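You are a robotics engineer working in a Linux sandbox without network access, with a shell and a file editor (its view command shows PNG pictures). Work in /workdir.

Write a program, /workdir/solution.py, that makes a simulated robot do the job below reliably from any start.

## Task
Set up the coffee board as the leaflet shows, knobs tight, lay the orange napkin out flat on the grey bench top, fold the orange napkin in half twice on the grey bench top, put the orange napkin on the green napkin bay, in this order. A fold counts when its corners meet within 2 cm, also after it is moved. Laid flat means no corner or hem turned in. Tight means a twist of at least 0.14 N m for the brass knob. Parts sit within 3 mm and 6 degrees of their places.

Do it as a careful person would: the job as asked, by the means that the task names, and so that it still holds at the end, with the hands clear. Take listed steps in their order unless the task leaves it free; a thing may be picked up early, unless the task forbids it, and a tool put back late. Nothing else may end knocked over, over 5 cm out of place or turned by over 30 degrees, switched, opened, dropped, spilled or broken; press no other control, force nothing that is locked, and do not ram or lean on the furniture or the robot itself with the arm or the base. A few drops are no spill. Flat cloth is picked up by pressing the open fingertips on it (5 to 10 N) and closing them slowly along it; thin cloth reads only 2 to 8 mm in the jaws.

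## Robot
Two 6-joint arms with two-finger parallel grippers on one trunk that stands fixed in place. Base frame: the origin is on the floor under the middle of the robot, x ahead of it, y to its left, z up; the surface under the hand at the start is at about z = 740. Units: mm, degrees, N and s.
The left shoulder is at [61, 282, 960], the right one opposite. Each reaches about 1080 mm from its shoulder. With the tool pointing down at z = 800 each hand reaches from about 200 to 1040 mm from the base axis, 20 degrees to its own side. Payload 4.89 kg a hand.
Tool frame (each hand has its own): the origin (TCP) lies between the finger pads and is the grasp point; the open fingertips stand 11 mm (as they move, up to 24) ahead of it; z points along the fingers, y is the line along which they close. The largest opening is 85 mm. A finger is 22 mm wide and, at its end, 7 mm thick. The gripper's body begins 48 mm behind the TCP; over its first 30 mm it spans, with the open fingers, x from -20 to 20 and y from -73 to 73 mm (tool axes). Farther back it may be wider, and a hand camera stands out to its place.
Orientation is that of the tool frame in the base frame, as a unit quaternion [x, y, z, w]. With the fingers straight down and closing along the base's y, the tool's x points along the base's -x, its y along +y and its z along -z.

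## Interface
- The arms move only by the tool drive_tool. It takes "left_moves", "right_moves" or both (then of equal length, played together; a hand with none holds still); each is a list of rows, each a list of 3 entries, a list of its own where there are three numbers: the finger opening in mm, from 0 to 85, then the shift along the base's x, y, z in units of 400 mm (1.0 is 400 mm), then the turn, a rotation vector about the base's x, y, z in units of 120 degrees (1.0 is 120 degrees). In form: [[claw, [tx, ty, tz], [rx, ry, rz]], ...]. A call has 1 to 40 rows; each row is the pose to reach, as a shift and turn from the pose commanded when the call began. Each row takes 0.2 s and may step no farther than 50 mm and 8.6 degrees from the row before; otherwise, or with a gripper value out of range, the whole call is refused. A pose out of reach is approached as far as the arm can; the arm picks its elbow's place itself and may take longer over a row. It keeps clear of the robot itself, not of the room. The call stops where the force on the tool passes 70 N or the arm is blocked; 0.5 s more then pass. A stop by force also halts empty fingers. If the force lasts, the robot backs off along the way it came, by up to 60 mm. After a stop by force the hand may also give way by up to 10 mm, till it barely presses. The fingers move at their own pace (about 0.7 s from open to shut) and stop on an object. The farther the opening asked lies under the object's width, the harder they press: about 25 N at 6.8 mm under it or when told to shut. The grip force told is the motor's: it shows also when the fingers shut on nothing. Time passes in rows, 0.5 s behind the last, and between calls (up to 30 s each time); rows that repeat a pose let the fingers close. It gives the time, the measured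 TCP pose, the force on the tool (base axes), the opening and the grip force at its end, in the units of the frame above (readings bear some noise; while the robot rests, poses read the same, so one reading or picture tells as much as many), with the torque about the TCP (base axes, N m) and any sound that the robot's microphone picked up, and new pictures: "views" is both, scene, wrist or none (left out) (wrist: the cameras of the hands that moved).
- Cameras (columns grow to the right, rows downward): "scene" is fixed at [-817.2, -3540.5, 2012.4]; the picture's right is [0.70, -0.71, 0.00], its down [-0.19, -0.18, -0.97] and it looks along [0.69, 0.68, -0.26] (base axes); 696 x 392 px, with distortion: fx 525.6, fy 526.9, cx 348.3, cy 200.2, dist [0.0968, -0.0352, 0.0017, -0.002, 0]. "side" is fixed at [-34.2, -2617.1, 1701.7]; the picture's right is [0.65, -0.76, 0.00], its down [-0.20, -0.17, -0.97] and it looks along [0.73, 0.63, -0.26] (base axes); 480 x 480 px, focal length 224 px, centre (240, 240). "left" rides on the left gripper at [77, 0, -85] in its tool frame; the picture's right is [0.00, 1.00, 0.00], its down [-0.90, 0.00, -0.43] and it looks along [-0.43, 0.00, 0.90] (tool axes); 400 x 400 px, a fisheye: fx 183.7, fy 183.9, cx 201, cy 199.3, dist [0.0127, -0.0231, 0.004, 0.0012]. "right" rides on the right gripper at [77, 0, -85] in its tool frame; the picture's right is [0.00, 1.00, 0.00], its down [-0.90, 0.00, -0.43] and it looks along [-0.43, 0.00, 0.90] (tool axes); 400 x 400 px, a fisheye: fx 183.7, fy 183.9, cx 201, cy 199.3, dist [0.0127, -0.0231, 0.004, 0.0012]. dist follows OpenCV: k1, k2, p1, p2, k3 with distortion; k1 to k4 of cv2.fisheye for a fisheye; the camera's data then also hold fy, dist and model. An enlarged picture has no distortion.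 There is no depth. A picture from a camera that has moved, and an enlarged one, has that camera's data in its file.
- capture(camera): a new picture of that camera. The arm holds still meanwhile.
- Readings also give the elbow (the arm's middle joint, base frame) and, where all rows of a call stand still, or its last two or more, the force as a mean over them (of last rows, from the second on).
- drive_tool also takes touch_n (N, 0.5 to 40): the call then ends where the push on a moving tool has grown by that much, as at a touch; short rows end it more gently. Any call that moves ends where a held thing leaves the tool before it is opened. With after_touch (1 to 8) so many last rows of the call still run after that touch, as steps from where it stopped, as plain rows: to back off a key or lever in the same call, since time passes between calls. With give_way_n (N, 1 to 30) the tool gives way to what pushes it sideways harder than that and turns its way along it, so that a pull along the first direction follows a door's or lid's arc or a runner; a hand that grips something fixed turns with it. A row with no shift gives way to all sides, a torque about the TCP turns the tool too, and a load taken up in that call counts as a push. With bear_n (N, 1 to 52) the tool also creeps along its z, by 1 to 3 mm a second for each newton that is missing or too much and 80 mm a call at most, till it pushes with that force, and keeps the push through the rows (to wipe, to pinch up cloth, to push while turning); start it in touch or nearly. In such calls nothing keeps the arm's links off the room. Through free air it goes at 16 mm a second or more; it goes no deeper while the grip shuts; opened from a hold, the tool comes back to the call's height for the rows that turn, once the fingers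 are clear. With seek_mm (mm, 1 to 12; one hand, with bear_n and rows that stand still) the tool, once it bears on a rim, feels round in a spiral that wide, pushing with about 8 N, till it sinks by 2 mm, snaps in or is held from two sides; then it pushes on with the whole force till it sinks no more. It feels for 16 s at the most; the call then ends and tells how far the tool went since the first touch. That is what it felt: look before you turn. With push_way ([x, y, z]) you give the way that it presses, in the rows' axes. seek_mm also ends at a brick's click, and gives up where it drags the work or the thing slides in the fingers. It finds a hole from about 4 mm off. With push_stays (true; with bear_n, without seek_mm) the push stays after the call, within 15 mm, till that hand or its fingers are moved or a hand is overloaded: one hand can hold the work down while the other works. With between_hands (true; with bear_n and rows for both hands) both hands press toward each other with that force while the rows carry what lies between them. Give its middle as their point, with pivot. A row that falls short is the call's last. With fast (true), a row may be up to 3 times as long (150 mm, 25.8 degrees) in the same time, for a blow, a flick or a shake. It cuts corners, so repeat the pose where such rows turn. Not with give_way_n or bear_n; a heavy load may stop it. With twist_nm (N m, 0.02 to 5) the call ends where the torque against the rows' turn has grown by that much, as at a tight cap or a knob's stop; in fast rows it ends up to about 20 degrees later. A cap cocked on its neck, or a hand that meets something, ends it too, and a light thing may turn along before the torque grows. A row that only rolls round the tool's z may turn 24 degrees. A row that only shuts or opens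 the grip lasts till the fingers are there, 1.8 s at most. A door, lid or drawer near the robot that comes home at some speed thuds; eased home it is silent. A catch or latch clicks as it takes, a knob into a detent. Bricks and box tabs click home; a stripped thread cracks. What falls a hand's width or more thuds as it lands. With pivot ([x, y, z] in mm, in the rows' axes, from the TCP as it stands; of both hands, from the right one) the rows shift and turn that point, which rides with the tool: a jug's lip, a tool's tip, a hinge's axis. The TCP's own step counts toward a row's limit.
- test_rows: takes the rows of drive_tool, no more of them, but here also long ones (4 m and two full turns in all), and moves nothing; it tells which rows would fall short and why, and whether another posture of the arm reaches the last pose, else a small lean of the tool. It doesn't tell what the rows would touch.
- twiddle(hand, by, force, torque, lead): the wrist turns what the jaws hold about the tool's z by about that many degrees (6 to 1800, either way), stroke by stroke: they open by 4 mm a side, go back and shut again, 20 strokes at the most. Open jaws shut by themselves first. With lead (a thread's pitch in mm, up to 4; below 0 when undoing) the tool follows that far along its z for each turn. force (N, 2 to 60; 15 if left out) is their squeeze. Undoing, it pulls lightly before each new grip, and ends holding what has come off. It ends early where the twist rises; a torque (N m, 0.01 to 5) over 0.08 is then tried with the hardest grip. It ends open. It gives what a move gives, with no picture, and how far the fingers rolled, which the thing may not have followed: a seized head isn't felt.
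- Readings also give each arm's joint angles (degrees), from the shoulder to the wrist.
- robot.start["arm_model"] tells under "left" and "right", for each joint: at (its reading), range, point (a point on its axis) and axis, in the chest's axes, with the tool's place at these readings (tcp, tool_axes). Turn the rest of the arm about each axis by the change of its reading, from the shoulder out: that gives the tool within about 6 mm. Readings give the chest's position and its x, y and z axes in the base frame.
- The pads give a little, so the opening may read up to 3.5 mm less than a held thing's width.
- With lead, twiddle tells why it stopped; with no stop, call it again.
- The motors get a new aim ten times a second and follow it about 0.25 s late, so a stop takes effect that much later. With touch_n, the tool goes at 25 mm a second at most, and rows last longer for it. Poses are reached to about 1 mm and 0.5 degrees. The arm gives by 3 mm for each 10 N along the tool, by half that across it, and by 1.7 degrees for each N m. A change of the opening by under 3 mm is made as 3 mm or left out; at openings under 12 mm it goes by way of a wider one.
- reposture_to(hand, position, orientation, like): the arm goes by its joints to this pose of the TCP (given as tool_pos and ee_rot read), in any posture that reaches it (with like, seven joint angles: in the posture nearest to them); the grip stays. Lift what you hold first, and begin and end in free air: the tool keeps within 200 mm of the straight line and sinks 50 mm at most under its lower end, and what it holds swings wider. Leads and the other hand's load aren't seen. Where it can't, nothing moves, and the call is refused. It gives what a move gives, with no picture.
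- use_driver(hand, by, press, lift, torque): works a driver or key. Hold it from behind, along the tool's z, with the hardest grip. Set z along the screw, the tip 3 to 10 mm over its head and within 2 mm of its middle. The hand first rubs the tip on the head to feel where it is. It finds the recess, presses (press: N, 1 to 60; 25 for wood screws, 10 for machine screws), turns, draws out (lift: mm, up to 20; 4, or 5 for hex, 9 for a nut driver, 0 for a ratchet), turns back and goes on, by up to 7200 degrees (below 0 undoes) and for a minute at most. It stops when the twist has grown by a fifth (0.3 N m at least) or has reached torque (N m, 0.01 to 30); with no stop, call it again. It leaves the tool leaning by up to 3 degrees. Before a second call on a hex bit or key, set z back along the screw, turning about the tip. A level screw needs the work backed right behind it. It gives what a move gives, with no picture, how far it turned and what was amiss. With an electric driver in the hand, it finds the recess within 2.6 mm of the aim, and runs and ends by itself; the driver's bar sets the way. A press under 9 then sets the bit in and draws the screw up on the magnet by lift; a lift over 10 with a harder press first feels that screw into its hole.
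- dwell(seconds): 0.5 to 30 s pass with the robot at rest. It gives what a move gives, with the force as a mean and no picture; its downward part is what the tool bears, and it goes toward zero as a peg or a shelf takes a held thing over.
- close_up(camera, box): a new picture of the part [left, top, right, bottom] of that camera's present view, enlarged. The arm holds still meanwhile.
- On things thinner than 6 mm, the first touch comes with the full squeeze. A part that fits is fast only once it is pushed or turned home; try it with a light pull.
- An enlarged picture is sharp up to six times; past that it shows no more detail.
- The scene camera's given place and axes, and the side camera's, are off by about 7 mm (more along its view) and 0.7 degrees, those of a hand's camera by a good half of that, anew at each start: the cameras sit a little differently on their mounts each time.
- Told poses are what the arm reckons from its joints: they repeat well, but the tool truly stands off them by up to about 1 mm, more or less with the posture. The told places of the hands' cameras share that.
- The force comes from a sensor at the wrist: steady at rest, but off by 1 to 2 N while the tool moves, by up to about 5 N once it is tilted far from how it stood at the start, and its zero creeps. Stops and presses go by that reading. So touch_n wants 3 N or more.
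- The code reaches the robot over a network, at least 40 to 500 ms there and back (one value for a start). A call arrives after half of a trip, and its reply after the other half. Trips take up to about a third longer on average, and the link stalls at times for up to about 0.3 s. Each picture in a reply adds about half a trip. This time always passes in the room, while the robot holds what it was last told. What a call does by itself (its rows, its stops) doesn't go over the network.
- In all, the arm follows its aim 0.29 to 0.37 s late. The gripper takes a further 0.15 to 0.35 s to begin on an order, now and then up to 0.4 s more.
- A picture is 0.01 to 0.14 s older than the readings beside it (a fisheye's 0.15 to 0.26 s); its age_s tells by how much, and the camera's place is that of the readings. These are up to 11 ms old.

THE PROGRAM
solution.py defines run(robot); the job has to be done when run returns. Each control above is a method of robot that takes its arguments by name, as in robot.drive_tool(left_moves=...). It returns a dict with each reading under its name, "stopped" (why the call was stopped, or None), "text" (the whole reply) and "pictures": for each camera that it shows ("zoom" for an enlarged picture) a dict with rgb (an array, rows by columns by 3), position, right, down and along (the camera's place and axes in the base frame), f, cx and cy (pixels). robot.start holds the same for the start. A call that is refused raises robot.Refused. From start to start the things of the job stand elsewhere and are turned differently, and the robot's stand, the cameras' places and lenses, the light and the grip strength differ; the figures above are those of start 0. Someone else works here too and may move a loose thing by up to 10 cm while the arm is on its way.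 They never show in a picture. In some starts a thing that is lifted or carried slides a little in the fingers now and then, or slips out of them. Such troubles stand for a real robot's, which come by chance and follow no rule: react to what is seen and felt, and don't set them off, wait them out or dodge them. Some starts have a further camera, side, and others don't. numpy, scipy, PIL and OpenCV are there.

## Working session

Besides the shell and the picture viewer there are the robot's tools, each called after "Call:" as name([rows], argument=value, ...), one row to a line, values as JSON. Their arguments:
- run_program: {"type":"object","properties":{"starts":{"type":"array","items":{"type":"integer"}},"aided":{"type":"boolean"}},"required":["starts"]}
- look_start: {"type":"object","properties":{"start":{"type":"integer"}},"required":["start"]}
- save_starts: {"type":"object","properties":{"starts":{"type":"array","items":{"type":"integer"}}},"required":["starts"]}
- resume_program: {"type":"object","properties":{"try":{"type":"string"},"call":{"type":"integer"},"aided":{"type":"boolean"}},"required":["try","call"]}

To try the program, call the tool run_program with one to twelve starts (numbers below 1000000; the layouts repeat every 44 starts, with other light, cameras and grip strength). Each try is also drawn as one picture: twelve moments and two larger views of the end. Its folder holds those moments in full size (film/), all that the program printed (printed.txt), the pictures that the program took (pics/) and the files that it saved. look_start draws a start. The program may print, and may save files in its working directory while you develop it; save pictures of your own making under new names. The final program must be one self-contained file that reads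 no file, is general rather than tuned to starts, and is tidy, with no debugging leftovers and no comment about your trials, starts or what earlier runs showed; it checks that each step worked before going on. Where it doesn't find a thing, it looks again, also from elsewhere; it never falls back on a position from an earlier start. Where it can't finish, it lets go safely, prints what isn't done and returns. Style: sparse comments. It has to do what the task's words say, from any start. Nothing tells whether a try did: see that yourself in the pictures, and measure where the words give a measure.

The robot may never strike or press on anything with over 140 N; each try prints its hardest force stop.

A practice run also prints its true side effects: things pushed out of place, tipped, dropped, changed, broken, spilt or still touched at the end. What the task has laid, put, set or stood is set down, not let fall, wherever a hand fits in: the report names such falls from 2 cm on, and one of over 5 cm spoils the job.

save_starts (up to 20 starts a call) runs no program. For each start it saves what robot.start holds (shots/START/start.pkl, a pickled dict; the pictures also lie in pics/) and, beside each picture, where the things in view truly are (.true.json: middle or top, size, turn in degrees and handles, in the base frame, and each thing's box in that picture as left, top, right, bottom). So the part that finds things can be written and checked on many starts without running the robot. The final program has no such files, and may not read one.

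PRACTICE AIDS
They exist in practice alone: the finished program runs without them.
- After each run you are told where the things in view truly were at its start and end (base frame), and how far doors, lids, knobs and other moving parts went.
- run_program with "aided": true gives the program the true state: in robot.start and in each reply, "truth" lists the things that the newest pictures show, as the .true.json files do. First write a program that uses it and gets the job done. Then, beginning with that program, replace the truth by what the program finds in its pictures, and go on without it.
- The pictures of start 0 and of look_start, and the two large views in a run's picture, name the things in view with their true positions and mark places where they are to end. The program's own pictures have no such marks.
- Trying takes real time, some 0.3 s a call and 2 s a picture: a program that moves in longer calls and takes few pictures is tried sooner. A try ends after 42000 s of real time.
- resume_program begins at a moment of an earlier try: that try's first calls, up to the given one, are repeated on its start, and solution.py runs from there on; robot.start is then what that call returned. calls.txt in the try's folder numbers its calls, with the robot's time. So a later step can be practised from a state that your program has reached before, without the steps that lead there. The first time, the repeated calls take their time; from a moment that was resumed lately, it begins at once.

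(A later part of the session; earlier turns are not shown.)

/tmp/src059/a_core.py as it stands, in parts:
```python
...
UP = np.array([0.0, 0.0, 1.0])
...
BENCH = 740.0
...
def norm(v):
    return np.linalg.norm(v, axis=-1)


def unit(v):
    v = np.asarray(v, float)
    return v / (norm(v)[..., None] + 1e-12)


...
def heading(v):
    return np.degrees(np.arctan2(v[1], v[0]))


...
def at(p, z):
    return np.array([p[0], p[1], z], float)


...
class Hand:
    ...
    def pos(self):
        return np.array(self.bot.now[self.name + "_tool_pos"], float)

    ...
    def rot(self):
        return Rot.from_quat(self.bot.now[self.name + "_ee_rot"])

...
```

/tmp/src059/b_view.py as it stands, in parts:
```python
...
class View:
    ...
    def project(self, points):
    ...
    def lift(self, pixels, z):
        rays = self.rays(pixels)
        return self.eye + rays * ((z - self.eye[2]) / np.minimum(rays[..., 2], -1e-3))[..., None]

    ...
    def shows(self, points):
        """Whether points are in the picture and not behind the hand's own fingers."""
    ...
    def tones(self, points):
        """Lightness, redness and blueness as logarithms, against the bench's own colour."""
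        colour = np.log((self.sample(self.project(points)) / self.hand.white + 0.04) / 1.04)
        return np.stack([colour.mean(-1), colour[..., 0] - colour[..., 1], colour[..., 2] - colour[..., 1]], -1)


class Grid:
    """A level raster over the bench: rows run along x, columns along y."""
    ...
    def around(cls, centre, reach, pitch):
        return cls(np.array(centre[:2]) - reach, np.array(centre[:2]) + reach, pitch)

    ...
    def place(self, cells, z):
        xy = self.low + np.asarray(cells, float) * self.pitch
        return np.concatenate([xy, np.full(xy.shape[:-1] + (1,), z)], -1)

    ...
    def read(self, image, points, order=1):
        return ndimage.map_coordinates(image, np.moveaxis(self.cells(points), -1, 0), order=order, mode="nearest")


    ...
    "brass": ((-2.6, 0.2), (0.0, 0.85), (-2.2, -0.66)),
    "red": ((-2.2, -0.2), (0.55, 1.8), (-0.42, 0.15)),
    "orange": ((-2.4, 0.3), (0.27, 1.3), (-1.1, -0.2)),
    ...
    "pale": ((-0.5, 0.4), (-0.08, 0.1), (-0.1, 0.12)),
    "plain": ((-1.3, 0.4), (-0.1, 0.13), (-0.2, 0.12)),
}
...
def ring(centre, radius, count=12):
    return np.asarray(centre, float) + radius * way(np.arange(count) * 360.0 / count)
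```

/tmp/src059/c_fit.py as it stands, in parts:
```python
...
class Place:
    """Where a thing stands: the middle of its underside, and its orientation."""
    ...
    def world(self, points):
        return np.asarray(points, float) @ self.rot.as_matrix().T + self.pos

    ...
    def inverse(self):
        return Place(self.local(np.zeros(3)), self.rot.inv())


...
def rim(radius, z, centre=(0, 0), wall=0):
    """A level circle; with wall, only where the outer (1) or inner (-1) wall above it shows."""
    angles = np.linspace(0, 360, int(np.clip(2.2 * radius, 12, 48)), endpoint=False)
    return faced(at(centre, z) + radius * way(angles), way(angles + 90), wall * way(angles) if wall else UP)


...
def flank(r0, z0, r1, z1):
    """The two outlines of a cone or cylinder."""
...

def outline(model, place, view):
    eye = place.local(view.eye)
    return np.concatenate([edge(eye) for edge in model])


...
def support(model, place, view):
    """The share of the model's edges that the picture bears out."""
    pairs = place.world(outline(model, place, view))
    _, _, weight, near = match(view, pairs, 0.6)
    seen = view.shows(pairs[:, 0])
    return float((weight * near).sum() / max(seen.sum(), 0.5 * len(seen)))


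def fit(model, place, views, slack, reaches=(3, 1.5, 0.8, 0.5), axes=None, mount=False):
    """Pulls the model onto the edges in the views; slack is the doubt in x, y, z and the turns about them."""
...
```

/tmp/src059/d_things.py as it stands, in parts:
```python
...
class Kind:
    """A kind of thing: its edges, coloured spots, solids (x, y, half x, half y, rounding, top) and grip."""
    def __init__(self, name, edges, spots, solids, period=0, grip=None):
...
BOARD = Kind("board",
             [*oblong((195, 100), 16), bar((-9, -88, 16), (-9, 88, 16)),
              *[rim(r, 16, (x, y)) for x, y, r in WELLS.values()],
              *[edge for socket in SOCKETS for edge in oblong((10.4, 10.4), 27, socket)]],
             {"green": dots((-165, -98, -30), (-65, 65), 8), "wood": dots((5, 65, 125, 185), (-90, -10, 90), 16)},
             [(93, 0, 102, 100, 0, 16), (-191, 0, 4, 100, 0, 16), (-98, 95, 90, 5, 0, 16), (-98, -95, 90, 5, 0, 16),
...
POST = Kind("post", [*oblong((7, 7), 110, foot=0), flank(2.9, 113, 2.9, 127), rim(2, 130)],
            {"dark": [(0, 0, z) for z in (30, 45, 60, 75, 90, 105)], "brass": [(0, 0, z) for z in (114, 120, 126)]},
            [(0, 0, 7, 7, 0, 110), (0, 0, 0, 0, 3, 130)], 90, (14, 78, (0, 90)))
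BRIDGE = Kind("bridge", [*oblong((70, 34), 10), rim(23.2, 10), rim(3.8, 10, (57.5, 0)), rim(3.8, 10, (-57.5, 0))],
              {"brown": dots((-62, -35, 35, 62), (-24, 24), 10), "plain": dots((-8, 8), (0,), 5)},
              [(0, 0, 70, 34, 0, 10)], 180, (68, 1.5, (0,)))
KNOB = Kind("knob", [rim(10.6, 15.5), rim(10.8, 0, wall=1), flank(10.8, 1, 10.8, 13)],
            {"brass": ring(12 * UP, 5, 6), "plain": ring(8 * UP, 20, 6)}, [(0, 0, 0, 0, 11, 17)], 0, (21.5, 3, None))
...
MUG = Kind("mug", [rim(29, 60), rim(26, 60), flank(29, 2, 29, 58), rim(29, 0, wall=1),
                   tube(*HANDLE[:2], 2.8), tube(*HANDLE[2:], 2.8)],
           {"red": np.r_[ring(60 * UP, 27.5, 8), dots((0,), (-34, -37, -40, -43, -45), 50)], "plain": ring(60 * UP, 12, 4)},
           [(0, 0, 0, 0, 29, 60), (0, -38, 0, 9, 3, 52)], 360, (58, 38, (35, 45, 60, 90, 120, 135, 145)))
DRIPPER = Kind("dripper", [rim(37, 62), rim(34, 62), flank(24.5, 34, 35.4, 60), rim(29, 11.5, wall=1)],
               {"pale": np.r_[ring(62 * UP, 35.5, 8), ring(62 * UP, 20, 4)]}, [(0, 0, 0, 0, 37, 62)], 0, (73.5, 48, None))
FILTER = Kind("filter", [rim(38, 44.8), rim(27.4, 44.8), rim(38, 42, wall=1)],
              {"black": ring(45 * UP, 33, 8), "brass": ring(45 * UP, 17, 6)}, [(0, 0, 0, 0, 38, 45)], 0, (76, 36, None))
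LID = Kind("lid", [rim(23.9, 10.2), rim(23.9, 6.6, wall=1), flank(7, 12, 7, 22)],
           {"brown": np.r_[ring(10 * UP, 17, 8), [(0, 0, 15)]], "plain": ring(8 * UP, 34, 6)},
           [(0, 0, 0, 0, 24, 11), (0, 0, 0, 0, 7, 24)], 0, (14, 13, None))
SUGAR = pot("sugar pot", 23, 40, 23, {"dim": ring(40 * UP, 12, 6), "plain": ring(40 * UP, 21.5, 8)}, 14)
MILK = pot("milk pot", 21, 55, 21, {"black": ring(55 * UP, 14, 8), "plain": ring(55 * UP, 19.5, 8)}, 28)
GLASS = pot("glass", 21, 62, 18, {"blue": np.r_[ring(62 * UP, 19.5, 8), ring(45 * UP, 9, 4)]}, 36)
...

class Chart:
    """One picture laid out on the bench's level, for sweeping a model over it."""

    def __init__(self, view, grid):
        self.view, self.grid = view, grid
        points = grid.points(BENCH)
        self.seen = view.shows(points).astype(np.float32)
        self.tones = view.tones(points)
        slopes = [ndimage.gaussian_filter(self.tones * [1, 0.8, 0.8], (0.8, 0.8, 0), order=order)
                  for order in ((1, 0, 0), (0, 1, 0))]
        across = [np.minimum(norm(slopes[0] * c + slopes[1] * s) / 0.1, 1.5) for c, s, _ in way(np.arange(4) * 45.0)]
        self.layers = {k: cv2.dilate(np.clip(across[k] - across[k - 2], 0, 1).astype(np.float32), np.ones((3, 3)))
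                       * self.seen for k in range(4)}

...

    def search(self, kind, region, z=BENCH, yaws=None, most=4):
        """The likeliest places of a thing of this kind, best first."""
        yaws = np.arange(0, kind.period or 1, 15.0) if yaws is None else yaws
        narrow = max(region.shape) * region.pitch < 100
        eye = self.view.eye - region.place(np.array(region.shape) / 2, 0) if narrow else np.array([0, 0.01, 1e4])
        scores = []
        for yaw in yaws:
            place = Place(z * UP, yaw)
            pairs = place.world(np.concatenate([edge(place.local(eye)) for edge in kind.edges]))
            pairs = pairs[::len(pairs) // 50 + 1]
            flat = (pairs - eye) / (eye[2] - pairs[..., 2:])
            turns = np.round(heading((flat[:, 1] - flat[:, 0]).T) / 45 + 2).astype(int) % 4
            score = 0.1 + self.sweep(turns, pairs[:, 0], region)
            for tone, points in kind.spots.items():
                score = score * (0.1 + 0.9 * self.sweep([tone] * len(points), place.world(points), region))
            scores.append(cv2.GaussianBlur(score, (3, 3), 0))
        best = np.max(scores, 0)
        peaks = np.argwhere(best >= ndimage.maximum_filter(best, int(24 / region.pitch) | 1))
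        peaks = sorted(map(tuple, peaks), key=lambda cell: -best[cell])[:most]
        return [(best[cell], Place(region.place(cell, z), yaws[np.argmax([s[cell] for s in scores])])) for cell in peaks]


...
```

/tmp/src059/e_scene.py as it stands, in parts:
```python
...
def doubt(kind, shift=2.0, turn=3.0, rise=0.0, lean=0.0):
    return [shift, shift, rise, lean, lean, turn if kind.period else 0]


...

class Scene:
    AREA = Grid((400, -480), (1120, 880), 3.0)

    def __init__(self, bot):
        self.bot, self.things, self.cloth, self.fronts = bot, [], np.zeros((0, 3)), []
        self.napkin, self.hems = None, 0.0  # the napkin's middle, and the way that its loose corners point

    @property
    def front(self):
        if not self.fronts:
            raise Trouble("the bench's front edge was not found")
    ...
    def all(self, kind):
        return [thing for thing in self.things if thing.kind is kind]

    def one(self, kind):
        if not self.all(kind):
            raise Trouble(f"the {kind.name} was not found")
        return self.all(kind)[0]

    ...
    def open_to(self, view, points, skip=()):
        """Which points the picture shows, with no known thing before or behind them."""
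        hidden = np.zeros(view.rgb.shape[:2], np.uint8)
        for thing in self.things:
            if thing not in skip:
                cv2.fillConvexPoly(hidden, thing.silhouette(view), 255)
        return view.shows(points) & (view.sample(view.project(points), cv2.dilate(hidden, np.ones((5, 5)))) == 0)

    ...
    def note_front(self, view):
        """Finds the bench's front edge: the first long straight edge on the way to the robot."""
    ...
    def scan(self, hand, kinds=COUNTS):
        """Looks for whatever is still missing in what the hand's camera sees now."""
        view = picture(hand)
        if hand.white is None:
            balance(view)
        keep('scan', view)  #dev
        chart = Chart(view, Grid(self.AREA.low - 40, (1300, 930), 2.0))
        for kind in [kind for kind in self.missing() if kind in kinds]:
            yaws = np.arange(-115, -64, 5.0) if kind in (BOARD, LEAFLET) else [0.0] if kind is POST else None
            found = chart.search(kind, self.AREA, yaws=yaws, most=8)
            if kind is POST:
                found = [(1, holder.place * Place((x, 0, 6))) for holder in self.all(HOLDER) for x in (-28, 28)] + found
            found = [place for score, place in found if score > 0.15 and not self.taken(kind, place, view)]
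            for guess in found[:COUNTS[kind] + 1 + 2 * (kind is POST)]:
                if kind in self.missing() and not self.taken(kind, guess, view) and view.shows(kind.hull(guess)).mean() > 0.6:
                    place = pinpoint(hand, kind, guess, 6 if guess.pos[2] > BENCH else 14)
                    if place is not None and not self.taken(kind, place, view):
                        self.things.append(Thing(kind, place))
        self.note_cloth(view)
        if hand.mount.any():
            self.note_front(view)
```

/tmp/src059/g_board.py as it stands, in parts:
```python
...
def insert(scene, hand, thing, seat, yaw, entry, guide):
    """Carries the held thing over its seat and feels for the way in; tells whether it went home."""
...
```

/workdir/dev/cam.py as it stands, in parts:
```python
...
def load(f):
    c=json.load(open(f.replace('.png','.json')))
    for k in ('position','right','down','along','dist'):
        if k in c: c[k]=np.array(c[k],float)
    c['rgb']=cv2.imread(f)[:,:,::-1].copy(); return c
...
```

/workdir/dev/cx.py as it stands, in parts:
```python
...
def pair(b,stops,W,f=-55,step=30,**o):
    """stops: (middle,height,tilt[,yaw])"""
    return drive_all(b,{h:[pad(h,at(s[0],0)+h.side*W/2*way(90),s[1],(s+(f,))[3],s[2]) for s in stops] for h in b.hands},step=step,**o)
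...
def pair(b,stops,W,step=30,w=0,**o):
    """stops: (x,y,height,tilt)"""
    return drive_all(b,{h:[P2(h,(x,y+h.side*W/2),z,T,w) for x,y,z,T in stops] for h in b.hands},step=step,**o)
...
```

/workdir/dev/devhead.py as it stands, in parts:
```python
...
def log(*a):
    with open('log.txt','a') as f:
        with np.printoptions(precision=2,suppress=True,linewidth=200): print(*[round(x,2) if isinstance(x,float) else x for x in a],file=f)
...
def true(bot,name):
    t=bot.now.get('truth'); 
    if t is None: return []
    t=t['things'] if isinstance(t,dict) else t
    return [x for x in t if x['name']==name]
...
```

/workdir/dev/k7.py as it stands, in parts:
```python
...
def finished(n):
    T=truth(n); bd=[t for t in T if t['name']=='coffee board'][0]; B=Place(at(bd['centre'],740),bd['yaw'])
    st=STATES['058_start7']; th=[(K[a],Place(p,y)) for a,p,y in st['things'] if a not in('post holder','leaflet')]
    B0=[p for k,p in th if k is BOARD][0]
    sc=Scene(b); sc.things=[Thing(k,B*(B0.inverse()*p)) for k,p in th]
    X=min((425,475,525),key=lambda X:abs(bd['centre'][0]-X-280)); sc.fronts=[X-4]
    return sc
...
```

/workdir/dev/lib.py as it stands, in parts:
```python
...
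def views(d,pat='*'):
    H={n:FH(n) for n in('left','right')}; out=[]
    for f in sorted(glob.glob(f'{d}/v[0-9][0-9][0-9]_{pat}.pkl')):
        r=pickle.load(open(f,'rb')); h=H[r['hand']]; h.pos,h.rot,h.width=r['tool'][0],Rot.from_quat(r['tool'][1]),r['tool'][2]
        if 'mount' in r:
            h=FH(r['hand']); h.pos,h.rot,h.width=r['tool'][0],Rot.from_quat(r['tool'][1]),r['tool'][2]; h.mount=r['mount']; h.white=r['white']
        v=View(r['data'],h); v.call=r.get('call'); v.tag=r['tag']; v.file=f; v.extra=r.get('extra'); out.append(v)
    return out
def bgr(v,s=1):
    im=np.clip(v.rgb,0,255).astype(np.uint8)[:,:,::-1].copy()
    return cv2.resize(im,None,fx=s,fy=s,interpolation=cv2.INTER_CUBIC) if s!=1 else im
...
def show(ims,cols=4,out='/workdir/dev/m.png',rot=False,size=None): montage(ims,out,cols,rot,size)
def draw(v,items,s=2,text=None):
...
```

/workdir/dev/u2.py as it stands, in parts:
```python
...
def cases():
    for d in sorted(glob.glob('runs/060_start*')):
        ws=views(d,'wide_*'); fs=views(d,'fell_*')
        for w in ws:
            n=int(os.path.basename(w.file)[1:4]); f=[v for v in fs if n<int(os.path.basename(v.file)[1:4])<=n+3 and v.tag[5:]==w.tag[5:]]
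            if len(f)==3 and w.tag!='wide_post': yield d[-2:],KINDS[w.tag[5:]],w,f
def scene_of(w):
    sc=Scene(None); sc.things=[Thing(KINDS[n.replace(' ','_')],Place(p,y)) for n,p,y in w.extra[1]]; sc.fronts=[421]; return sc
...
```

```bash
cd /workdir && cat > dev/ed.py <<'E'
import os
def sub(f,a,b):
    f='/workdir/'+f if os.path.exists('/workdir/'+f) else '/workdir/src/'+f
    s=open(f).read(); assert s.count(a)==1,(f,a,s.count(a)); open(f,'w').write(s.replace(a,b))
E
python3 - <<'E'
import sys; sys.path.insert(0,'dev')
from ed import sub
sub('c_fit.py','''def outline(model, place, view):''','''def lathe(profile, marks):
    """The edges of a turned thing from any side; the profile runs from the foot up, and marks are further circles."""
    radii, heights = np.array(profile, float).T
    circles = [rim(*circle)(1e4 * UP) for circle in (*profile, *marks)]
    walls = [flank(*low, *high) for low, high in zip(profile, profile[1:]) if high[1] - low[1] > 8]

    def seen(eye):
        pairs = np.concatenate(circles + [wall(eye) for wall in walls])
        sight = pairs[:, :1] + unit(eye - pairs[:, :1]) * np.arange(1.5, 80, 1.5)[:, None]
        return pairs[(norm(sight[..., :2]) > np.interp(sight[..., 2], heights, radii, 0, 0) - 0.2).all(1)]
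    return seen


def outline(model, place, view):''')
sub('d_things.py','''

class Chart:''','''

def all_round(kind, tone, profile, *marks):
    """The kind as it shows from any side, however it is turned about its axis."""
    radii, heights = np.array(profile, float).T
    spots = [ring(z * UP, 0.6 * np.interp(z, heights, radii), 4) for z in kind.height * np.array([0.25, 0.45, 0.65])]
    return Kind(kind.name, [lathe(profile, marks)], {tone: np.concatenate(spots)}, [(0, 0, 0, 0, kind.radius, kind.height)],
                grip=(kind.width, kind.depth, None))


# How each part shows after a fall, and the leans at which it comes to rest.
FALLEN = {
    KNOB: (all_round(KNOB, "brass", [(10.8, 0.3), (10.8, 15.5)], (3.3, 0)), (0, 86, 180)),
    MUG: (all_round(MUG, "red", [(29, 0), (29, 60)], (26, 60)), (0, 90)),
    SUGAR: (all_round(SUGAR, "grey", [(23, 0), (23, 40)], (20, 40)), (0, 90)),
    MILK: (all_round(MILK, "grey", [(21, 0), (21, 55)], (18, 55)), (0, 90)),
    GLASS: (all_round(GLASS, "blue", [(18, 0), (21, 62)], (18, 62)), (0, 87)),
    FILTER: (all_round(FILTER, "brass", [(10, 0), (28.5, 42), (38, 42), (38, 44.8)], (27.4, 44.8)), (0, 56)),
    DRIPPER: (all_round(DRIPPER, "grey", [(22, 0), (22, 11.5), (29, 11.5), (29, 16), (19, 16), (37, 62)], (34, 62)), (0, 60, 81)),
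    POST: (POST, (0, 78, 90)),
    LID: (LID, (0,)),
    BRIDGE: (BRIDGE, (0,)),
}


def resting(kind, lean):
    """The thing's place with its middle over the origin, leaning toward x."""
    tipped = Place(np.zeros(3), Rot.from_euler("y", lean, degrees=True))
    return Place(-at(tipped.world(kind.height / 2 * UP), tipped.world(kind.points)[:, 2].min() * (lean > 0)), tipped.rot)


class Chart:''')
sub('b_view.py','''    "plain": ((-1.3''','''    "grey": ((-3.0, 0.6), (-0.12, 0.13), (-0.2, 0.15)),
    "plain": ((-1.3''')
sub('d_things.py','''    def search(self, kind, region, z=BENCH, yaws=None, most=4):
        """The likeliest places of a thing of this kind, best first."""
        yaws = np.arange(0, kind.period or 1, 15.0) if yaws is None else yaws''','''    def search(self, kind, region, z=BENCH, yaws=None, most=4, lean=0):
        """The likeliest places of a thing of this kind, best first."""
        yaws = np.arange(0, 360 if lean % 180 else kind.period or 1, 15.0) if yaws is None else yaws
        rest = resting(kind, lean)''')
sub('d_things.py','''            place = Place(z * UP, yaw)
''','''            place = Place(z * UP, yaw) * rest
''')
sub('d_things.py','''yaws[np.argmax([s[cell] for s in scores])])) for cell in peaks]''','''yaws[np.argmax([s[cell] for s in scores])]) * rest) for cell in peaks]''')
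E
python3 dev/u2.py
```

```text
28 dripper 59 off 88 [(0.68, 60, 275), (0.67, 0, 261), (0.65, 60, 277), (0.65, 60, 3)] 0.5
29 dripper 58 off 91 [(0.66, 81, 242), (0.65, 60, 3), (0.64, 81, 234), (0.64, 0, 268)] 0.5
39 dripper 81 off 58 [(0.66, 81, 140), (0.63, 81, 150), (0.63, 60, 189), (0.62, 60, 137)] 0.5
41 dripper 59 off 106 [(0.78, 60, 2), (0.68, 81, 4), (0.66, 81, 347), (0.66, 60, 308)] 0.4
29 filter 56 off 23 [(0.86, 56, 1), (0.73, 0, 18), (0.08, 56, 137), (0.07, 56, 194)] 0.2
36 filter 56 off 8 [(0.89, 56, 2), (0.59, 0, 12), (0.13, 56, 298), (0.11, 56, 223)] 0.2
41 filter 56 off 37 [(0.73, 56, 1), (0.47, 0, 12), (0.09, 56, 136), (0.07, 0, 263)] 0.2
31 glass 86 off 111 [(0.74, 87, 6), (0.72, 0, 14), (0.6, 0, 21), (0.08, 87, 94)] 0.2
36 glass 87 off 110 [(0.72, 87, 1), (0.58, 0, 12), (0.55, 0, 22), (0.5, 87, 26)] 0.2
39 glass 86 off 90 [(0.74, 87, 5), (0.68, 0, 14), (0.62, 0, 20), (0.08, 87, 88)] 0.2
41 glass 87 off 111 [(0.81, 87, 2), (0.72, 0, 11), (0.61, 0, 22), (0.09, 0, 329)] 0.2
28 knob 86 off 102 [(0.27, 86, 151), (0.26, 86, 195), (0.2, 0, 189), (0.19, 86, 164)] 0.2
29 knob 86 off 75 [(0.52, 86, 180), (0.5, 86, 174), (0.49, 0, 181), (0.49, 86, 101)] 0.2
31 knob 180 off 263 [(0.65, 0, 135), (0.63, 180, 135), (0.59, 86, 364), (0.55, 86, 136)] 0.2
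31 knob 86 off 84 [(0.55, 180, 293), (0.54, 0, 296), (0.52, 86, 38), (0.5, 86, 292)] 0.2
36 knob 86 off 9 [(0.83, 86, 185), (0.67, 86, 156), (0.66, 0, 156), (0.66, 180, 156)] 0.2
42 knob 86 off 333 [(0.23, 86, 497), (0.19, 86, 500), (0.18, 0, 503), (0.17, 86, 483)] 0.2
28 milk pot 101 off 92 [(0.72, 90, 307), (0.71, 0, 288), (0.67, 90, 281), (0.65, 90, 318)] 0.2
29 milk pot 70 off 100 [(0.66, 90, 299), (0.65, 90, 260), (0.64, 90, 200), (0.6, 90, 298)] 0.2
31 milk pot 91 off 55 [(0.76, 90, 2), (0.67, 90, 207), (0.65, 90, 210), (0.64, 90, 180)] 0.2
34 milk pot 90 off 134 [(0.73, 90, 3), (0.71, 90, 106), (0.65, 90, 140), (0.65, 0, 15)] 0.2
37 milk pot 89 off 255 [(0.7, 0, 270), (0.65, 90, 235), (0.65, 90, 165), (0.62, 90, 226)] 0.3
39 milk pot 90 off 101 [(0.78, 90, 2), (0.68, 90, 130), (0.63, 90, 45), (0.62, 90, 100)] 0.2
41 milk pot 90 off 173 [(0.81, 90, 1), (0.68, 90, 298), (0.67, 90, 281), (0.66, 90, 236)] 0.2
29 mug 90 off 214 [(0.57, 0, 11), (0.55, 90, 11), (0.51, 90, 21), (0.37, 0, 21)] 0.2
31 mug 90 off 134 [(0.7, 90, 13), (0.56, 0, 17), (0.07, 90, 249), (0.07, 0, 67)] 0.3
36 mug 90 off 112 [(0.69, 90, 14), (0.62, 0, 16), (0.6, 0, 8), (0.07, 90, 333)] 0.2
37 mug 90 off 116 [(0.7, 90, 5), (0.68, 0, 11), (0.08, 90, 427), (0.07, 90, 389)] 0.2
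39 mug 90 off 133 [(0.65, 90, 11), (0.62, 0, 8), (0.08, 90, 366), (0.07, 90, 342)] 0.2
41 mug 90 off 101 [(0.76, 90, 14), (0.69, 0, 10), (0.07, 90, 233), (0.07, 90, 179)] 0.2
34 sugar pot 90 off 65 [(0.74, 90, 238), (0.72, 90, 229), (0.71, 90, 257), (0.71, 90, 313)] 0.2
39 sugar pot 90 off 172 [(0.7, 90, 2), (0.66, 90, 433), (0.62, 90, 410), (0.58, 90, 113)] 0.2
42 sugar pot 90 off 114 [(0.7, 90, 1), (0.57, 0, 4), (0.55, 90, 337), (0.54, 90, 197)] 0.2
```

```bash
cd /workdir && python3 - <<'E'
import json,glob
r=[]
for n in range(44):
    for f in glob.glob(f'shots/{n}/pics/*.true.json')+glob.glob(f'shots/{n}/*.true.json'):
        t=json.load(open(f)); t=t['things'] if isinstance(t,dict) else t
        b=[x for x in t if x['name']=='coffee board']; g=[x for x in t if 'bench' in x['name']]
        if b and g: r.append((g[0].get('top',g[0].get('centre'))[1]-b[0]['centre'][1],tuple(g[0]['size']))); break
print(sorted(set(x[1] for x in r)),min(x[0] for x in r),max(x[0] for x in r))
import sys; sys.path.insert(0,'dev')
from ed import sub
sub('d_things.py','''    def __init__(self, view, grid):
        self.view, self.grid = view, grid
        points = grid.points(BENCH)
        self.seen = view.shows(points).astype(np.float32)''','''    def __init__(self, view, grid, seen=None):
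        self.view, self.grid = view, grid
        points = grid.points(BENCH)
        self.seen = (view.shows(points) if seen is None else seen).astype(np.float32)''')
sub('e_scene.py','''        if hand.mount.any():
            self.note_front(view)
''','''        if hand.mount.any():
            self.note_front(view)

    def strays(self, kind, view, skip=()):
        """Where the middle of a fallen thing of this kind may be in the picture, the likeliest first."""
        shape, leans = FALLEN[kind]
        grid = Grid.around(view.eye, 360, 2.0)
        points = grid.points(BENCH)
        bench = np.abs(points - (self.front + 357, self.one(BOARD).place.pos[1] - 180, 0))[..., :2] < (375, 640)
        chart = Chart(view, grid, bench.all(-1) & self.open_to(view, points, skip))
        found = [pair for lean in leans for pair in chart.search(shape, Grid.around(view.eye, 240, 3.0), lean=lean)]
        found = [(score, place.world(kind.height / 2 * UP)) for score, place in found]
        return sorted(found, key=lambda pair: -pair[0])
''')
E
cat > dev/u3.py <<'E'
__name__='x'
exec(open('/workdir/dev/u2.py').read())
for d,kind,w,fs in sorted(cases(),key=lambda c:c[1].name):
    if kind in (MUG,GLASS,FILTER): continue
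    sc=scene_of(w); c=np.array(w.extra[0]['centre']); sc.fronts=[471 if d in('36','37') else 421]
    print(d,kind.name,w.extra[0]['tilt'],'off',round(norm((c-w.eye)[:2])),*[[(round(float(s),2),round(norm(p-c))) for s,p in sc.strays(kind,w,sk)[:4]] for sk in ((),sc.all(BOARD))])
E
python3 dev/u3.py
```

```text
[(1290.0, 710.0)] -246.0 -151.0
28 dripper 59 off 88 [(0.64, 2), (0.56, 5), (0.56, 5), (0.52, 24)] [(0.66, 2), (0.58, 21), (0.58, 10), (0.57, 5)]
29 dripper 58 off 91 [(0.51, 290), (0.41, 296), (0.4, 199), (0.39, 300)] [(0.67, 11), (0.52, 11), (0.51, 290), (0.5, 11)]
39 dripper 81 off 58 [(0.6, 3), (0.48, 2), (0.47, 9), (0.46, 179)] [(0.6, 3), (0.53, 256), (0.52, 285), (0.49, 161)]
41 dripper 59 off 106 [(0.45, 304), (0.45, 17), (0.42, 21), (0.42, 13)] [(0.78, 1), (0.66, 5), (0.65, 10), (0.59, 84)]
28 knob 86 off 102 [(0.27, 190), (0.25, 155), (0.23, 166), (0.19, 197)] [(0.27, 190), (0.25, 155), (0.23, 166), (0.19, 197)]
29 knob 86 off 75 [(0.5, 173), (0.5, 103), (0.44, 191), (0.43, 128)] [(0.5, 173), (0.5, 103), (0.44, 191), (0.43, 128)]
31 knob 180 off 263 [(0.61, 357), (0.43, 354), (0.4, 362), (0.37, 8)] [(0.61, 357), (0.48, 386), (0.45, 388), (0.43, 388)]
31 knob 86 off 84 [(0.49, 37), (0.39, 114), (0.32, 104), (0.32, 85)] [(0.49, 37), (0.39, 114), (0.32, 104), (0.32, 85)]
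36 knob 86 off 9 [(0.63, 157), (0.62, 219), (0.6, 34), (0.56, 75)] [(0.63, 157), (0.62, 219), (0.6, 34), (0.56, 75)]
42 knob 86 off 333 [(0.23, 496), (0.19, 502), (0.18, 493), (0.17, 482)] [(0.23, 496), (0.19, 502), (0.18, 493), (0.17, 482)]
28 milk pot 101 off 92 [(0.61, 304), (0.59, 172), (0.57, 284), (0.52, 162)] [(0.63, 15), (0.61, 304), (0.59, 172), (0.57, 284)]
29 milk pot 70 off 100 [(0.5, 202), (0.46, 26), (0.41, 128), (0.41, 243)] [(0.53, 92), (0.51, 29), (0.5, 202), (0.47, 10)]
31 milk pot 91 off 55 [(0.78, 1), (0.65, 25), (0.59, 12), (0.54, 45)] [(0.78, 1), (0.65, 25), (0.59, 12), (0.54, 45)]
34 milk pot 90 off 134 [(0.73, 3), (0.64, 14), (0.57, 115), (0.56, 46)] [(0.73, 3), (0.64, 14), (0.57, 115), (0.56, 46)]
37 milk pot 89 off 255 [(0.78, 322), (0.58, 178), (0.58, 98), (0.54, 9)] [(0.78, 322), (0.58, 178), (0.58, 98), (0.54, 9)]
39 milk pot 90 off 101 [(0.77, 0), (0.63, 44), (0.61, 14), (0.59, 34)] [(0.77, 0), (0.63, 44), (0.61, 14), (0.59, 34)]
41 milk pot 90 off 173 [(0.81, 2), (0.58, 348), (0.56, 15), (0.55, 246)] [(0.81, 2), (0.7, 238), (0.58, 348), (0.56, 15)]
34 sugar pot 90 off 65 [(0.56, 2), (0.51, 9), (0.48, 313), (0.44, 198)] [(0.56, 2), (0.56, 41), (0.54, 252), (0.53, 122)]
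39 sugar pot 90 off 172 [(0.69, 2), (0.68, 113), (0.61, 433), (0.58, 222)] [(0.69, 2), (0.68, 113), (0.61, 433), (0.58, 222)]
42 sugar pot 90 off 114 [(0.68, 2), (0.56, 3), (0.44, 325), (0.42, 317)] [(0.68, 2), (0.56, 3), (0.53, 198), (0.46, 84)]
```

```bash
cd /workdir && cat > dev/u3.py <<'E'
__name__='x'
exec(open('/workdir/dev/u2.py').read())
ims=[]
for d,kind,w,fs in sorted(cases(),key=lambda c:c[1].name):
    if kind is not KNOB: continue
    sc=scene_of(w); c=np.array(w.extra[0]['centre']); sc.fronts=[471 if d in('36','37') else 421]
    im=bgr(w)
    for s,p in sc.strays(kind,w)[:4]: cv2.circle(im,tuple(w.project(p).astype(int)),8,(255,0,0),1)
    cv2.circle(im,tuple(w.project(c).astype(int)),10,(0,255,0),1); ims.append(im)
    ch=Chart(w,Grid.around(c,150,2.0))
    print(d,w.tones(ring(c,5,4)).tolist().__repr__()[:0],w.tones(ring(c,5,4)).mean(0),[round(float(ch.search(FALLEN[kind][0],Grid.around(c,60,3.),lean=l)[0][0]),2) for l in (0,86,180)],w.hand.name,w.hand.white)
show(ims,3)
E
python3 dev/u3.py
```

```text
28  [-0.43  0.13 -0.17] [0.1, 0.08, 0.09] right [231.51 231.15 214.33]
29  [-0.62  0.18 -0.28] [0.3, 0.26, 0.26] right [253.91 235.65 204.2 ]
31  [-1.84  0.4  -0.75] [0.42, 0.51, 0.38] left [218.41 204.5  181.96]
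31  [-0.48  0.13 -0.24] [0.32, 0.5, 0.29] right [243.15 230.89 207.08]
36  [-0.29  0.1  -0.2 ] [0.49, 0.59, 0.45] left [210.97 199.38 175.84]
42  [-0.77  0.27 -0.63] [0.43, 0.47, 0.38] right [220.83 199.54 168.59]
```

View /workdir/dev/m.png

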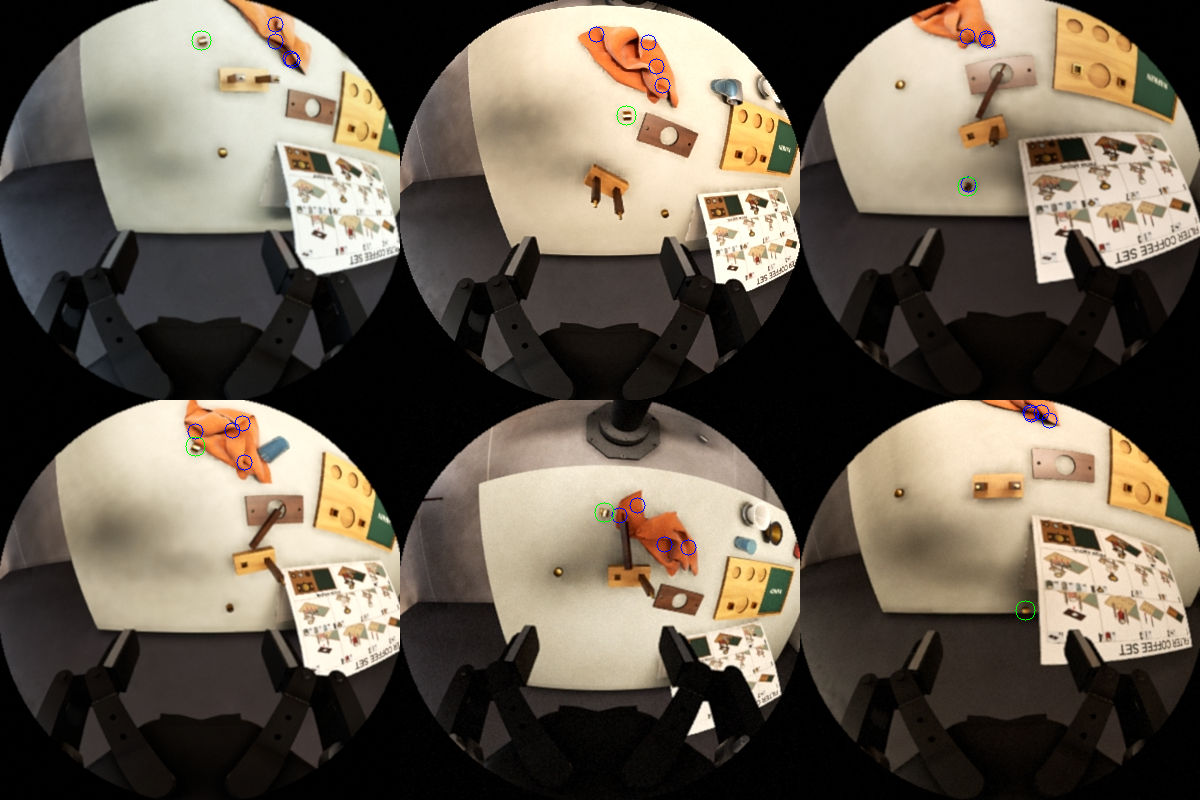

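```bash
cd /workdir && python3 - <<'E'
import sys; sys.path.insert(0,'dev')
from ed import sub
sub('b_view.py','''    "red": (''','''    "gleam": ((-3.0, 0.4), (-0.02, 0.5), (-2.2, 0.05)),
    "red": (''')
sub('d_things.py','all_round(KNOB, "brass"','all_round(KNOB, "gleam"')
sub('e_scene.py','''

class Scene:''','''

def sphere(kind, middle):
    """Points that take in a thing with this middle, however it lies."""
    reach = np.hypot(kind.radius, kind.height / 2) + 12
    return np.r_[ring(middle, reach), ring(middle + 0.5 * reach * UP, 0.8 * reach)]


def any_pose(kind, views, middle):
    """How a thing lies that has its middle near this point, and how well the views bear that out."""
    shape, leans = FALLEN[kind]
    corners = np.clip(views[0].lift(views[0].project(sphere(kind, middle)), BENCH), middle - 300, middle + 300)
    chart, found = Chart(views[0], Grid(corners.min(0) - 20, corners.max(0) + 20, 1.0)), []
    for lean in leans:
        for _, guess in chart.search(shape, Grid.around(middle, 24, 1.5), lean=lean, most=2):
            centre = Place(guess.world(kind.height / 2 * UP))
            for turn, rise in itertools.product((0, 180) if lean % 180 else (0,), (0, 12)):
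                start = Place(centre.pos + rise * unit(views[0].eye - centre.pos), turn) * centre.inverse() * guess
                place = fit(shape.edges, start, views, doubt(shape, 4, 6, 4, 8), (6, 4, 2.5, 1.5, 0.8, 0.5), start * Place(kind.height / 2 * UP))
                found.append((np.mean([support(shape.edges, place, view) for view in views]), place))
    log('   poses', [(round(float(s), 2), round(p.lean), round(heading(p.rot.apply(UP)))) for s, p in sorted(found, key=lambda f: -f[0])[:6]])  #dev
    return max(found, key=lambda pair: pair[0])


class Scene:''')
E
cat > dev/u4.py <<'E'
__name__='x'
exec(open('/workdir/dev/u2.py').read())
ims=[]; items={}
for d,kind,w,fs in sorted(cases(),key=lambda c:c[1].name):
    if len(sys.argv)>1 and kind.name[:4] not in sys.argv[1:]: continue
    c=np.array(w.extra[0]['centre'])+[5,-4,0]; t=time.time()
    print(d,kind.name,w.extra[0]['tilt'],end=' '); s,p=any_pose(kind,fs,c); items.setdefault(kind.name,[]).append((s,p.pos,p.rot.as_quat(),[v.file for v in fs]))
    ims.append(draw(fs[1],[(FALLEN[kind][0].edges,p)],1,f'{d} {s:.2f} {p.lean:.0f}'))
show(ims,9,size=210); pickle.dump(items,open('/tmp/items.pkl','wb'))
E
time python3 dev/u4.py
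```

```text
28 dripper 59    poses [(0.77, 59, 25), (0.76, 59, 25), (0.34, 69, 27), (0.2, 82, 24), (0.2, 2, 87), (0.19, 2, 27)]
29 dripper 58    poses [(0.7, 59, 44), (0.7, 59, 44), (0.31, 70, 42), (0.16, 4, 148), (0.16, 1, 123), (0.15, 80, 43)]
39 dripper 81    poses [(0.59, 81, -137), (0.59, 81, -137), (0.21, 56, -1), (0.18, 62, -150), (0.17, 4, 3), (0.16, 88, 45)]
41 dripper 59    poses [(0.75, 59, 45), (0.75, 59, 45), (0.36, 69, 44), (0.26, 3, 117), (0.23, 82, 45), (0.18, 85, -134)]
29 filter 56    poses [(0.82, 57, -62), (0.82, 57, -62), (0.18, 11, 88), (0.15, 2, 20), (0.12, 64, 121), (0.09, 61, 124)]
36 filter 56    poses [(0.8, 56, -9), (0.5, 54, -10), (0.2, 5, 155), (0.17, 6, -20), (0.13, 56, 166), (0.13, 55, 164)]
41 filter 56    poses [(0.87, 56, 83), (0.21, 55, 90), (0.16, 12, 80), (0.13, 5, 74), (0.13, 10, 17), (0.12, 6, -36)]
31 glass 86    poses [(0.68, 85, -46), (0.67, 85, -46), (0.44, 101, 137), (0.42, 94, 134), (0.25, 6, -139), (0.24, 3, 89)]
36 glass 87    poses [(0.65, 86, -96), (0.65, 86, -96), (0.46, 96, 90), (0.4, 95, 88), (0.25, 6, -143), (0.2, 5, 123)]
39 glass 86    poses [(0.64, 86, -74), (0.64, 86, -74), (0.43, 97, 108), (0.39, 93, 108), (0.24, 5, -142), (0.21, 5, -152)]
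41 glass 87    poses [(0.73, 86, -60), (0.73, 87, -60), (0.52, 99, 120), (0.45, 94, 121), (0.31, 6, -153), (0.3, 8, -147)]
28 knob 86    poses [(0.47, 173, -62), (0.47, 5, -18), (0.46, 82, -168), (0.44, 81, 18), (0.41, 14, 176), (0.4, 80, -166)]
29 knob 86    poses [(0.53, 6, 85), (0.46, 84, -177), (0.45, 86, -176), (0.42, 66, 1), (0.41, 176, 24), (0.35, 79, 4)]
31 knob 180    poses [(0.64, 5, 25), (0.63, 6, 27), (0.63, 177, -128), (0.58, 175, -139), (0.44, 93, -163), (0.29, 98, -164)]
31 knob 86    poses [(0.6, 77, 149), (0.55, 81, -32), (0.47, 87, -40), (0.46, 9, -133), (0.43, 78, 153), (0.42, 169, 96)]
36 knob 86    poses [(0.64, 82, 167), (0.58, 93, -12), (0.58, 96, -15), (0.54, 85, 167), (0.45, 4, 69), (0.45, 171, 46)]
42 knob 86    poses [(0.38, 94, -89), (0.34, 4, -136), (0.32, 87, 90), (0.31, 8, -126), (0.29, 170, 50), (0.29, 87, 90)]
28 milk pot 101    poses [(0.36, 97, 124), (0.31, 83, -56), (0.31, 97, 124), (0.3, 7, 99), (0.28, 83, -56), (0.26, 9, 75)]
29 milk pot 70    poses [(0.52, 106, 174), (0.49, 106, 173), (0.45, 76, -5), (0.28, 80, -5), (0.18, 90, -162), (0.18, 89, 17)]
31 milk pot 91    poses [(0.71, 91, 154), (0.7, 91, 154), (0.61, 92, -26), (0.61, 88, -26), (0.24, 96, -116), (0.23, 8, -177)]
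34 milk pot 90    poses [(0.69, 91, 36), (0.63, 88, -144), (0.28, 90, -137), (0.27, 8, 171), (0.25, 91, 43), (0.25, 7, 152)]
37 milk pot 89    poses [(0.75, 91, -131), (0.75, 91, -131), (0.69, 88, 49), (0.68, 89, 49), (0.23, 6, 157), (0.21, 4, 126)]
39 milk pot 90    poses [(0.55, 92, -88), (0.52, 87, 91), (0.31, 89, -88), (0.28, 97, 94), (0.22, 83, 0), (0.2, 6, -8)]
41 milk pot 90    poses [(0.76, 90, 170), (0.75, 90, 170), (0.72, 90, -10), (0.72, 90, -10), (0.22, 5, -179), (0.22, 4, 158)]
29 mug 90    poses [(0.68, 91, 28), (0.68, 91, 28), (0.65, 89, -152), (0.65, 89, -152), (0.19, 9, -154), (0.18, 5, 111)]
31 mug 90    poses [(0.68, 90, 0), (0.63, 90, 0), (0.59, 89, -180), (0.59, 89, -180), (0.22, 2, 174), (0.22, 2, 34)]
36 mug 90    poses [(0.69, 90, 79), (0.63, 90, -101), (0.37, 90, 79), (0.31, 94, -104), (0.21, 1, -131), (0.16, 3, 19)]
37 mug 90    poses [(0.63, 91, 39), (0.6, 89, -141), (0.33, 96, -138), (0.27, 88, 46), (0.25, 4, -24), (0.18, 2, -153)]
39 mug 90    poses [(0.61, 89, -78), (0.6, 90, 102), (0.59, 89, -78), (0.59, 90, 102), (0.18, 2, -92), (0.15, 5, -133)]
41 mug 90    poses [(0.66, 90, -52), (0.65, 90, -53), (0.62, 93, 127), (0.61, 93, 127), (0.23, 5, 103), (0.15, 0, -87)]
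34 sugar pot 90    poses [(0.6, 90, 30), (0.6, 90, 29), (0.58, 90, -151), (0.54, 90, -151), (0.23, 9, 153), (0.22, 3, -143)]
39 sugar pot 90    poses [(0.67, 91, -41), (0.66, 91, -41), (0.61, 90, 139), (0.6, 90, 139), (0.27, 8, -164), (0.26, 7, -158)]
42 sugar pot 90    poses [(0.4, 94, 100), (0.39, 86, -80), (0.35, 86, -79), (0.35, 93, 101), (0.29, 2, 34), (0.27, 0, -65)]
real	0m15.326s
user	0m15.287s
sys	0m0.191s
```

View /workdir/dev/m.png

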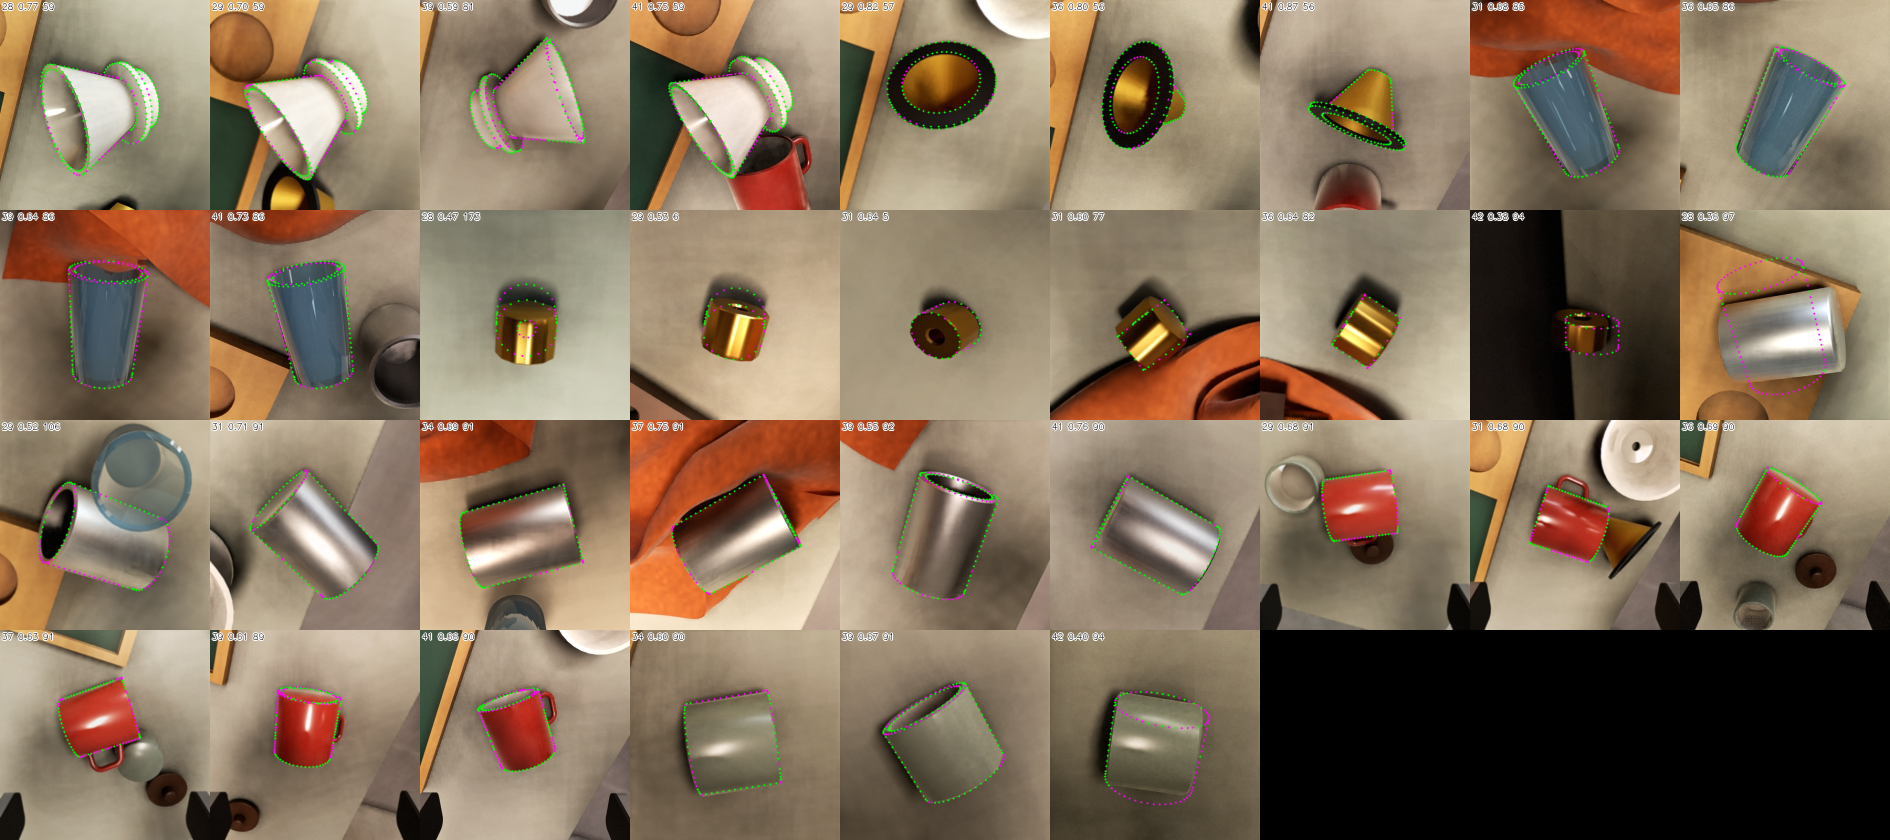

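```bash
cd /workdir && python3 - <<'E'
import sys,re; sys.path.insert(0,'dev')
from ed import sub
s=open('src/e_scene.py').read()
a=s.index('    chart, found = Chart(views[0]'); b=s.index('class Scene:')
s=s[:a]+'''    chart = Chart(views[0], Grid(corners.min(0) - 20, corners.max(0) + 20, 1.0))

    def refit(place, shift=(0, 0, 0), turn=(0, 0, 0)):
        centre = Place(place.world(kind.height / 2 * UP), heading(place.rot.apply(UP)))
        start = centre * Place(shift, Rot.from_rotvec(turn, degrees=True)) * centre.inverse() * place
        place = fit(shape.edges, start, views, doubt(shape, 3, 5, 3, 5), np.array([4, 2.5, 1.5, 0.8, 0.5]).clip(0, kind.radius / 6),
                    start * Place(kind.height / 2 * UP))
        return np.mean([support(shape.edges, place, view) for view in views]), place

    def best(pairs):
        return max(pairs, key=lambda pair: pair[0])

    found = []
    for lean in leans:
        pair = best(refit(guess) for _, guess in chart.search(shape, Grid.around(middle, 24, 1.5), lean=lean, most=2))
        for size in np.array([0.5, 0.3, 0.15]) * min(kind.radius, 25):
            steps = np.r_[np.eye(3), -np.eye(3)]
            pair = best([pair] + [refit(pair[1], size * step) for step in steps])
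            pair = best([pair] + [refit(pair[1], turn=turn) for turn in (*12 * steps, (0, 180, 0))])
        found.append(pair)
    log('   poses', [(round(float(s), 2), round(p.lean), round(heading(p.rot.apply(UP)))) for s, p in found], 'flipped', refit(best(found)[1], turn=(0, 180, 0))[0])  #dev
    return best(found)


'''+s[b:]
open('src/e_scene.py','w').write(s)
sub('d_things.py','[(29, 0), (29, 60)]','[(28.9, 0.9), (28.9, 59.7)]')
sub('d_things.py','[(23, 0), (23, 40)]','[(22.9, 0.9), (22.9, 39.7)]')
sub('d_things.py','[(21, 0), (21, 55)]','[(20.9, 0.9), (20.9, 54.7)]')
sub('d_things.py','[(18, 0), (21, 62)]','[(17.6, 0.9), (20.9, 61.7)]')
E
time python3 dev/u4.py knob milk suga glas "mug" | cut -c1-130
```

```text
31 glass 86    poses [(0.39, 169, 16), (0.66, 87, -46)] flipped 0.4839094836937669
36 glass 87    poses [(0.45, 172, 122), (0.71, 88, -96)] flipped 0.5221191208211078
39 glass 86    poses [(0.3, 5, -112), (0.61, 86, -74)] flipped 0.4540469950944832
41 glass 87    poses [(0.36, 10, -145), (0.69, 87, -61)] flipped 0.5026575689339278
28 knob 86    poses [(0.5, 11, 100), (0.53, 90, 18), (0.51, 15, -176)] flipped 0.4395698220946018
29 knob 86    poses [(0.57, 3, 18), (0.53, 84, -175), (0.57, 19, 161)] flipped 0.42336295501530513
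31 knob 180    poses [(0.67, 5, 30), (0.44, 93, -163), (0.68, 178, -83)] flipped 0.628526556165514
31 knob 86    poses [(0.61, 18, -169), (0.64, 76, 150), (0.51, 167, 72)] flipped 0.4511997140925386
36 knob 86    poses [(0.53, 4, -27), (0.67, 81, 167), (0.47, 21, -141)] flipped 0.5751772911901026
42 knob 86    poses [(0.35, 14, -131), (0.53, 95, -96), (0.33, 6, -152)] flipped 0.4498133248296277
28 milk pot 101    poses [(0.38, 169, -3), (0.81, 100, 33)] flipped 0.6835760639632565
29 milk pot 70    poses [(0.3, 162, -138), (0.72, 71, -7)] flipped 0.6755915165019989
31 milk pot 91    poses [(0.3, 170, 0), (0.65, 92, 153)] flipped 0.5090185553452978
34 milk pot 90    poses [(0.32, 172, -9), (0.65, 91, 36)] flipped 0.6242046542569056
37 milk pot 89    poses [(0.35, 175, 37), (0.64, 87, 50)] flipped 0.6070850656999749
39 milk pot 90    poses [(0.28, 164, 93), (0.62, 91, -88)] flipped 0.57284241832946
41 milk pot 90    poses [(0.26, 2, -137), (0.78, 90, 170)] flipped 0.6852166297402275
29 mug 90    poses [(0.25, 173, -113), (0.59, 91, 28)] flipped 0.5342744522681051
31 mug 90    poses [(0.28, 177, -162), (0.58, 89, 0)] flipped 0.5556152691119155
36 mug 90    poses [(0.26, 177, 30), (0.66, 91, 79)] flipped 0.5766344066306366
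37 mug 90    poses [(0.28, 174, 147), (0.57, 90, 40)] flipped 0.47724271957352243
39 mug 90    poses [(0.31, 172, -85), (0.64, 91, 102)] flipped 0.5821882434830125
41 mug 90    poses [(0.35, 172, -124), (0.64, 93, 127)] flipped 0.583640870604199
34 sugar pot 90    poses [(0.36, 163, -60), (0.64, 91, 30)] flipped 0.577969066634552
39 sugar pot 90    poses [(0.32, 174, 35), (0.66, 91, -42)] flipped 0.5855577400671957
42 sugar pot 90    poses [(0.36, 177, -1), (0.8, 91, 11)] flipped 0.6841722073503433
real	1m6.939s
user	1m6.911s
sys	0m0.155s
```

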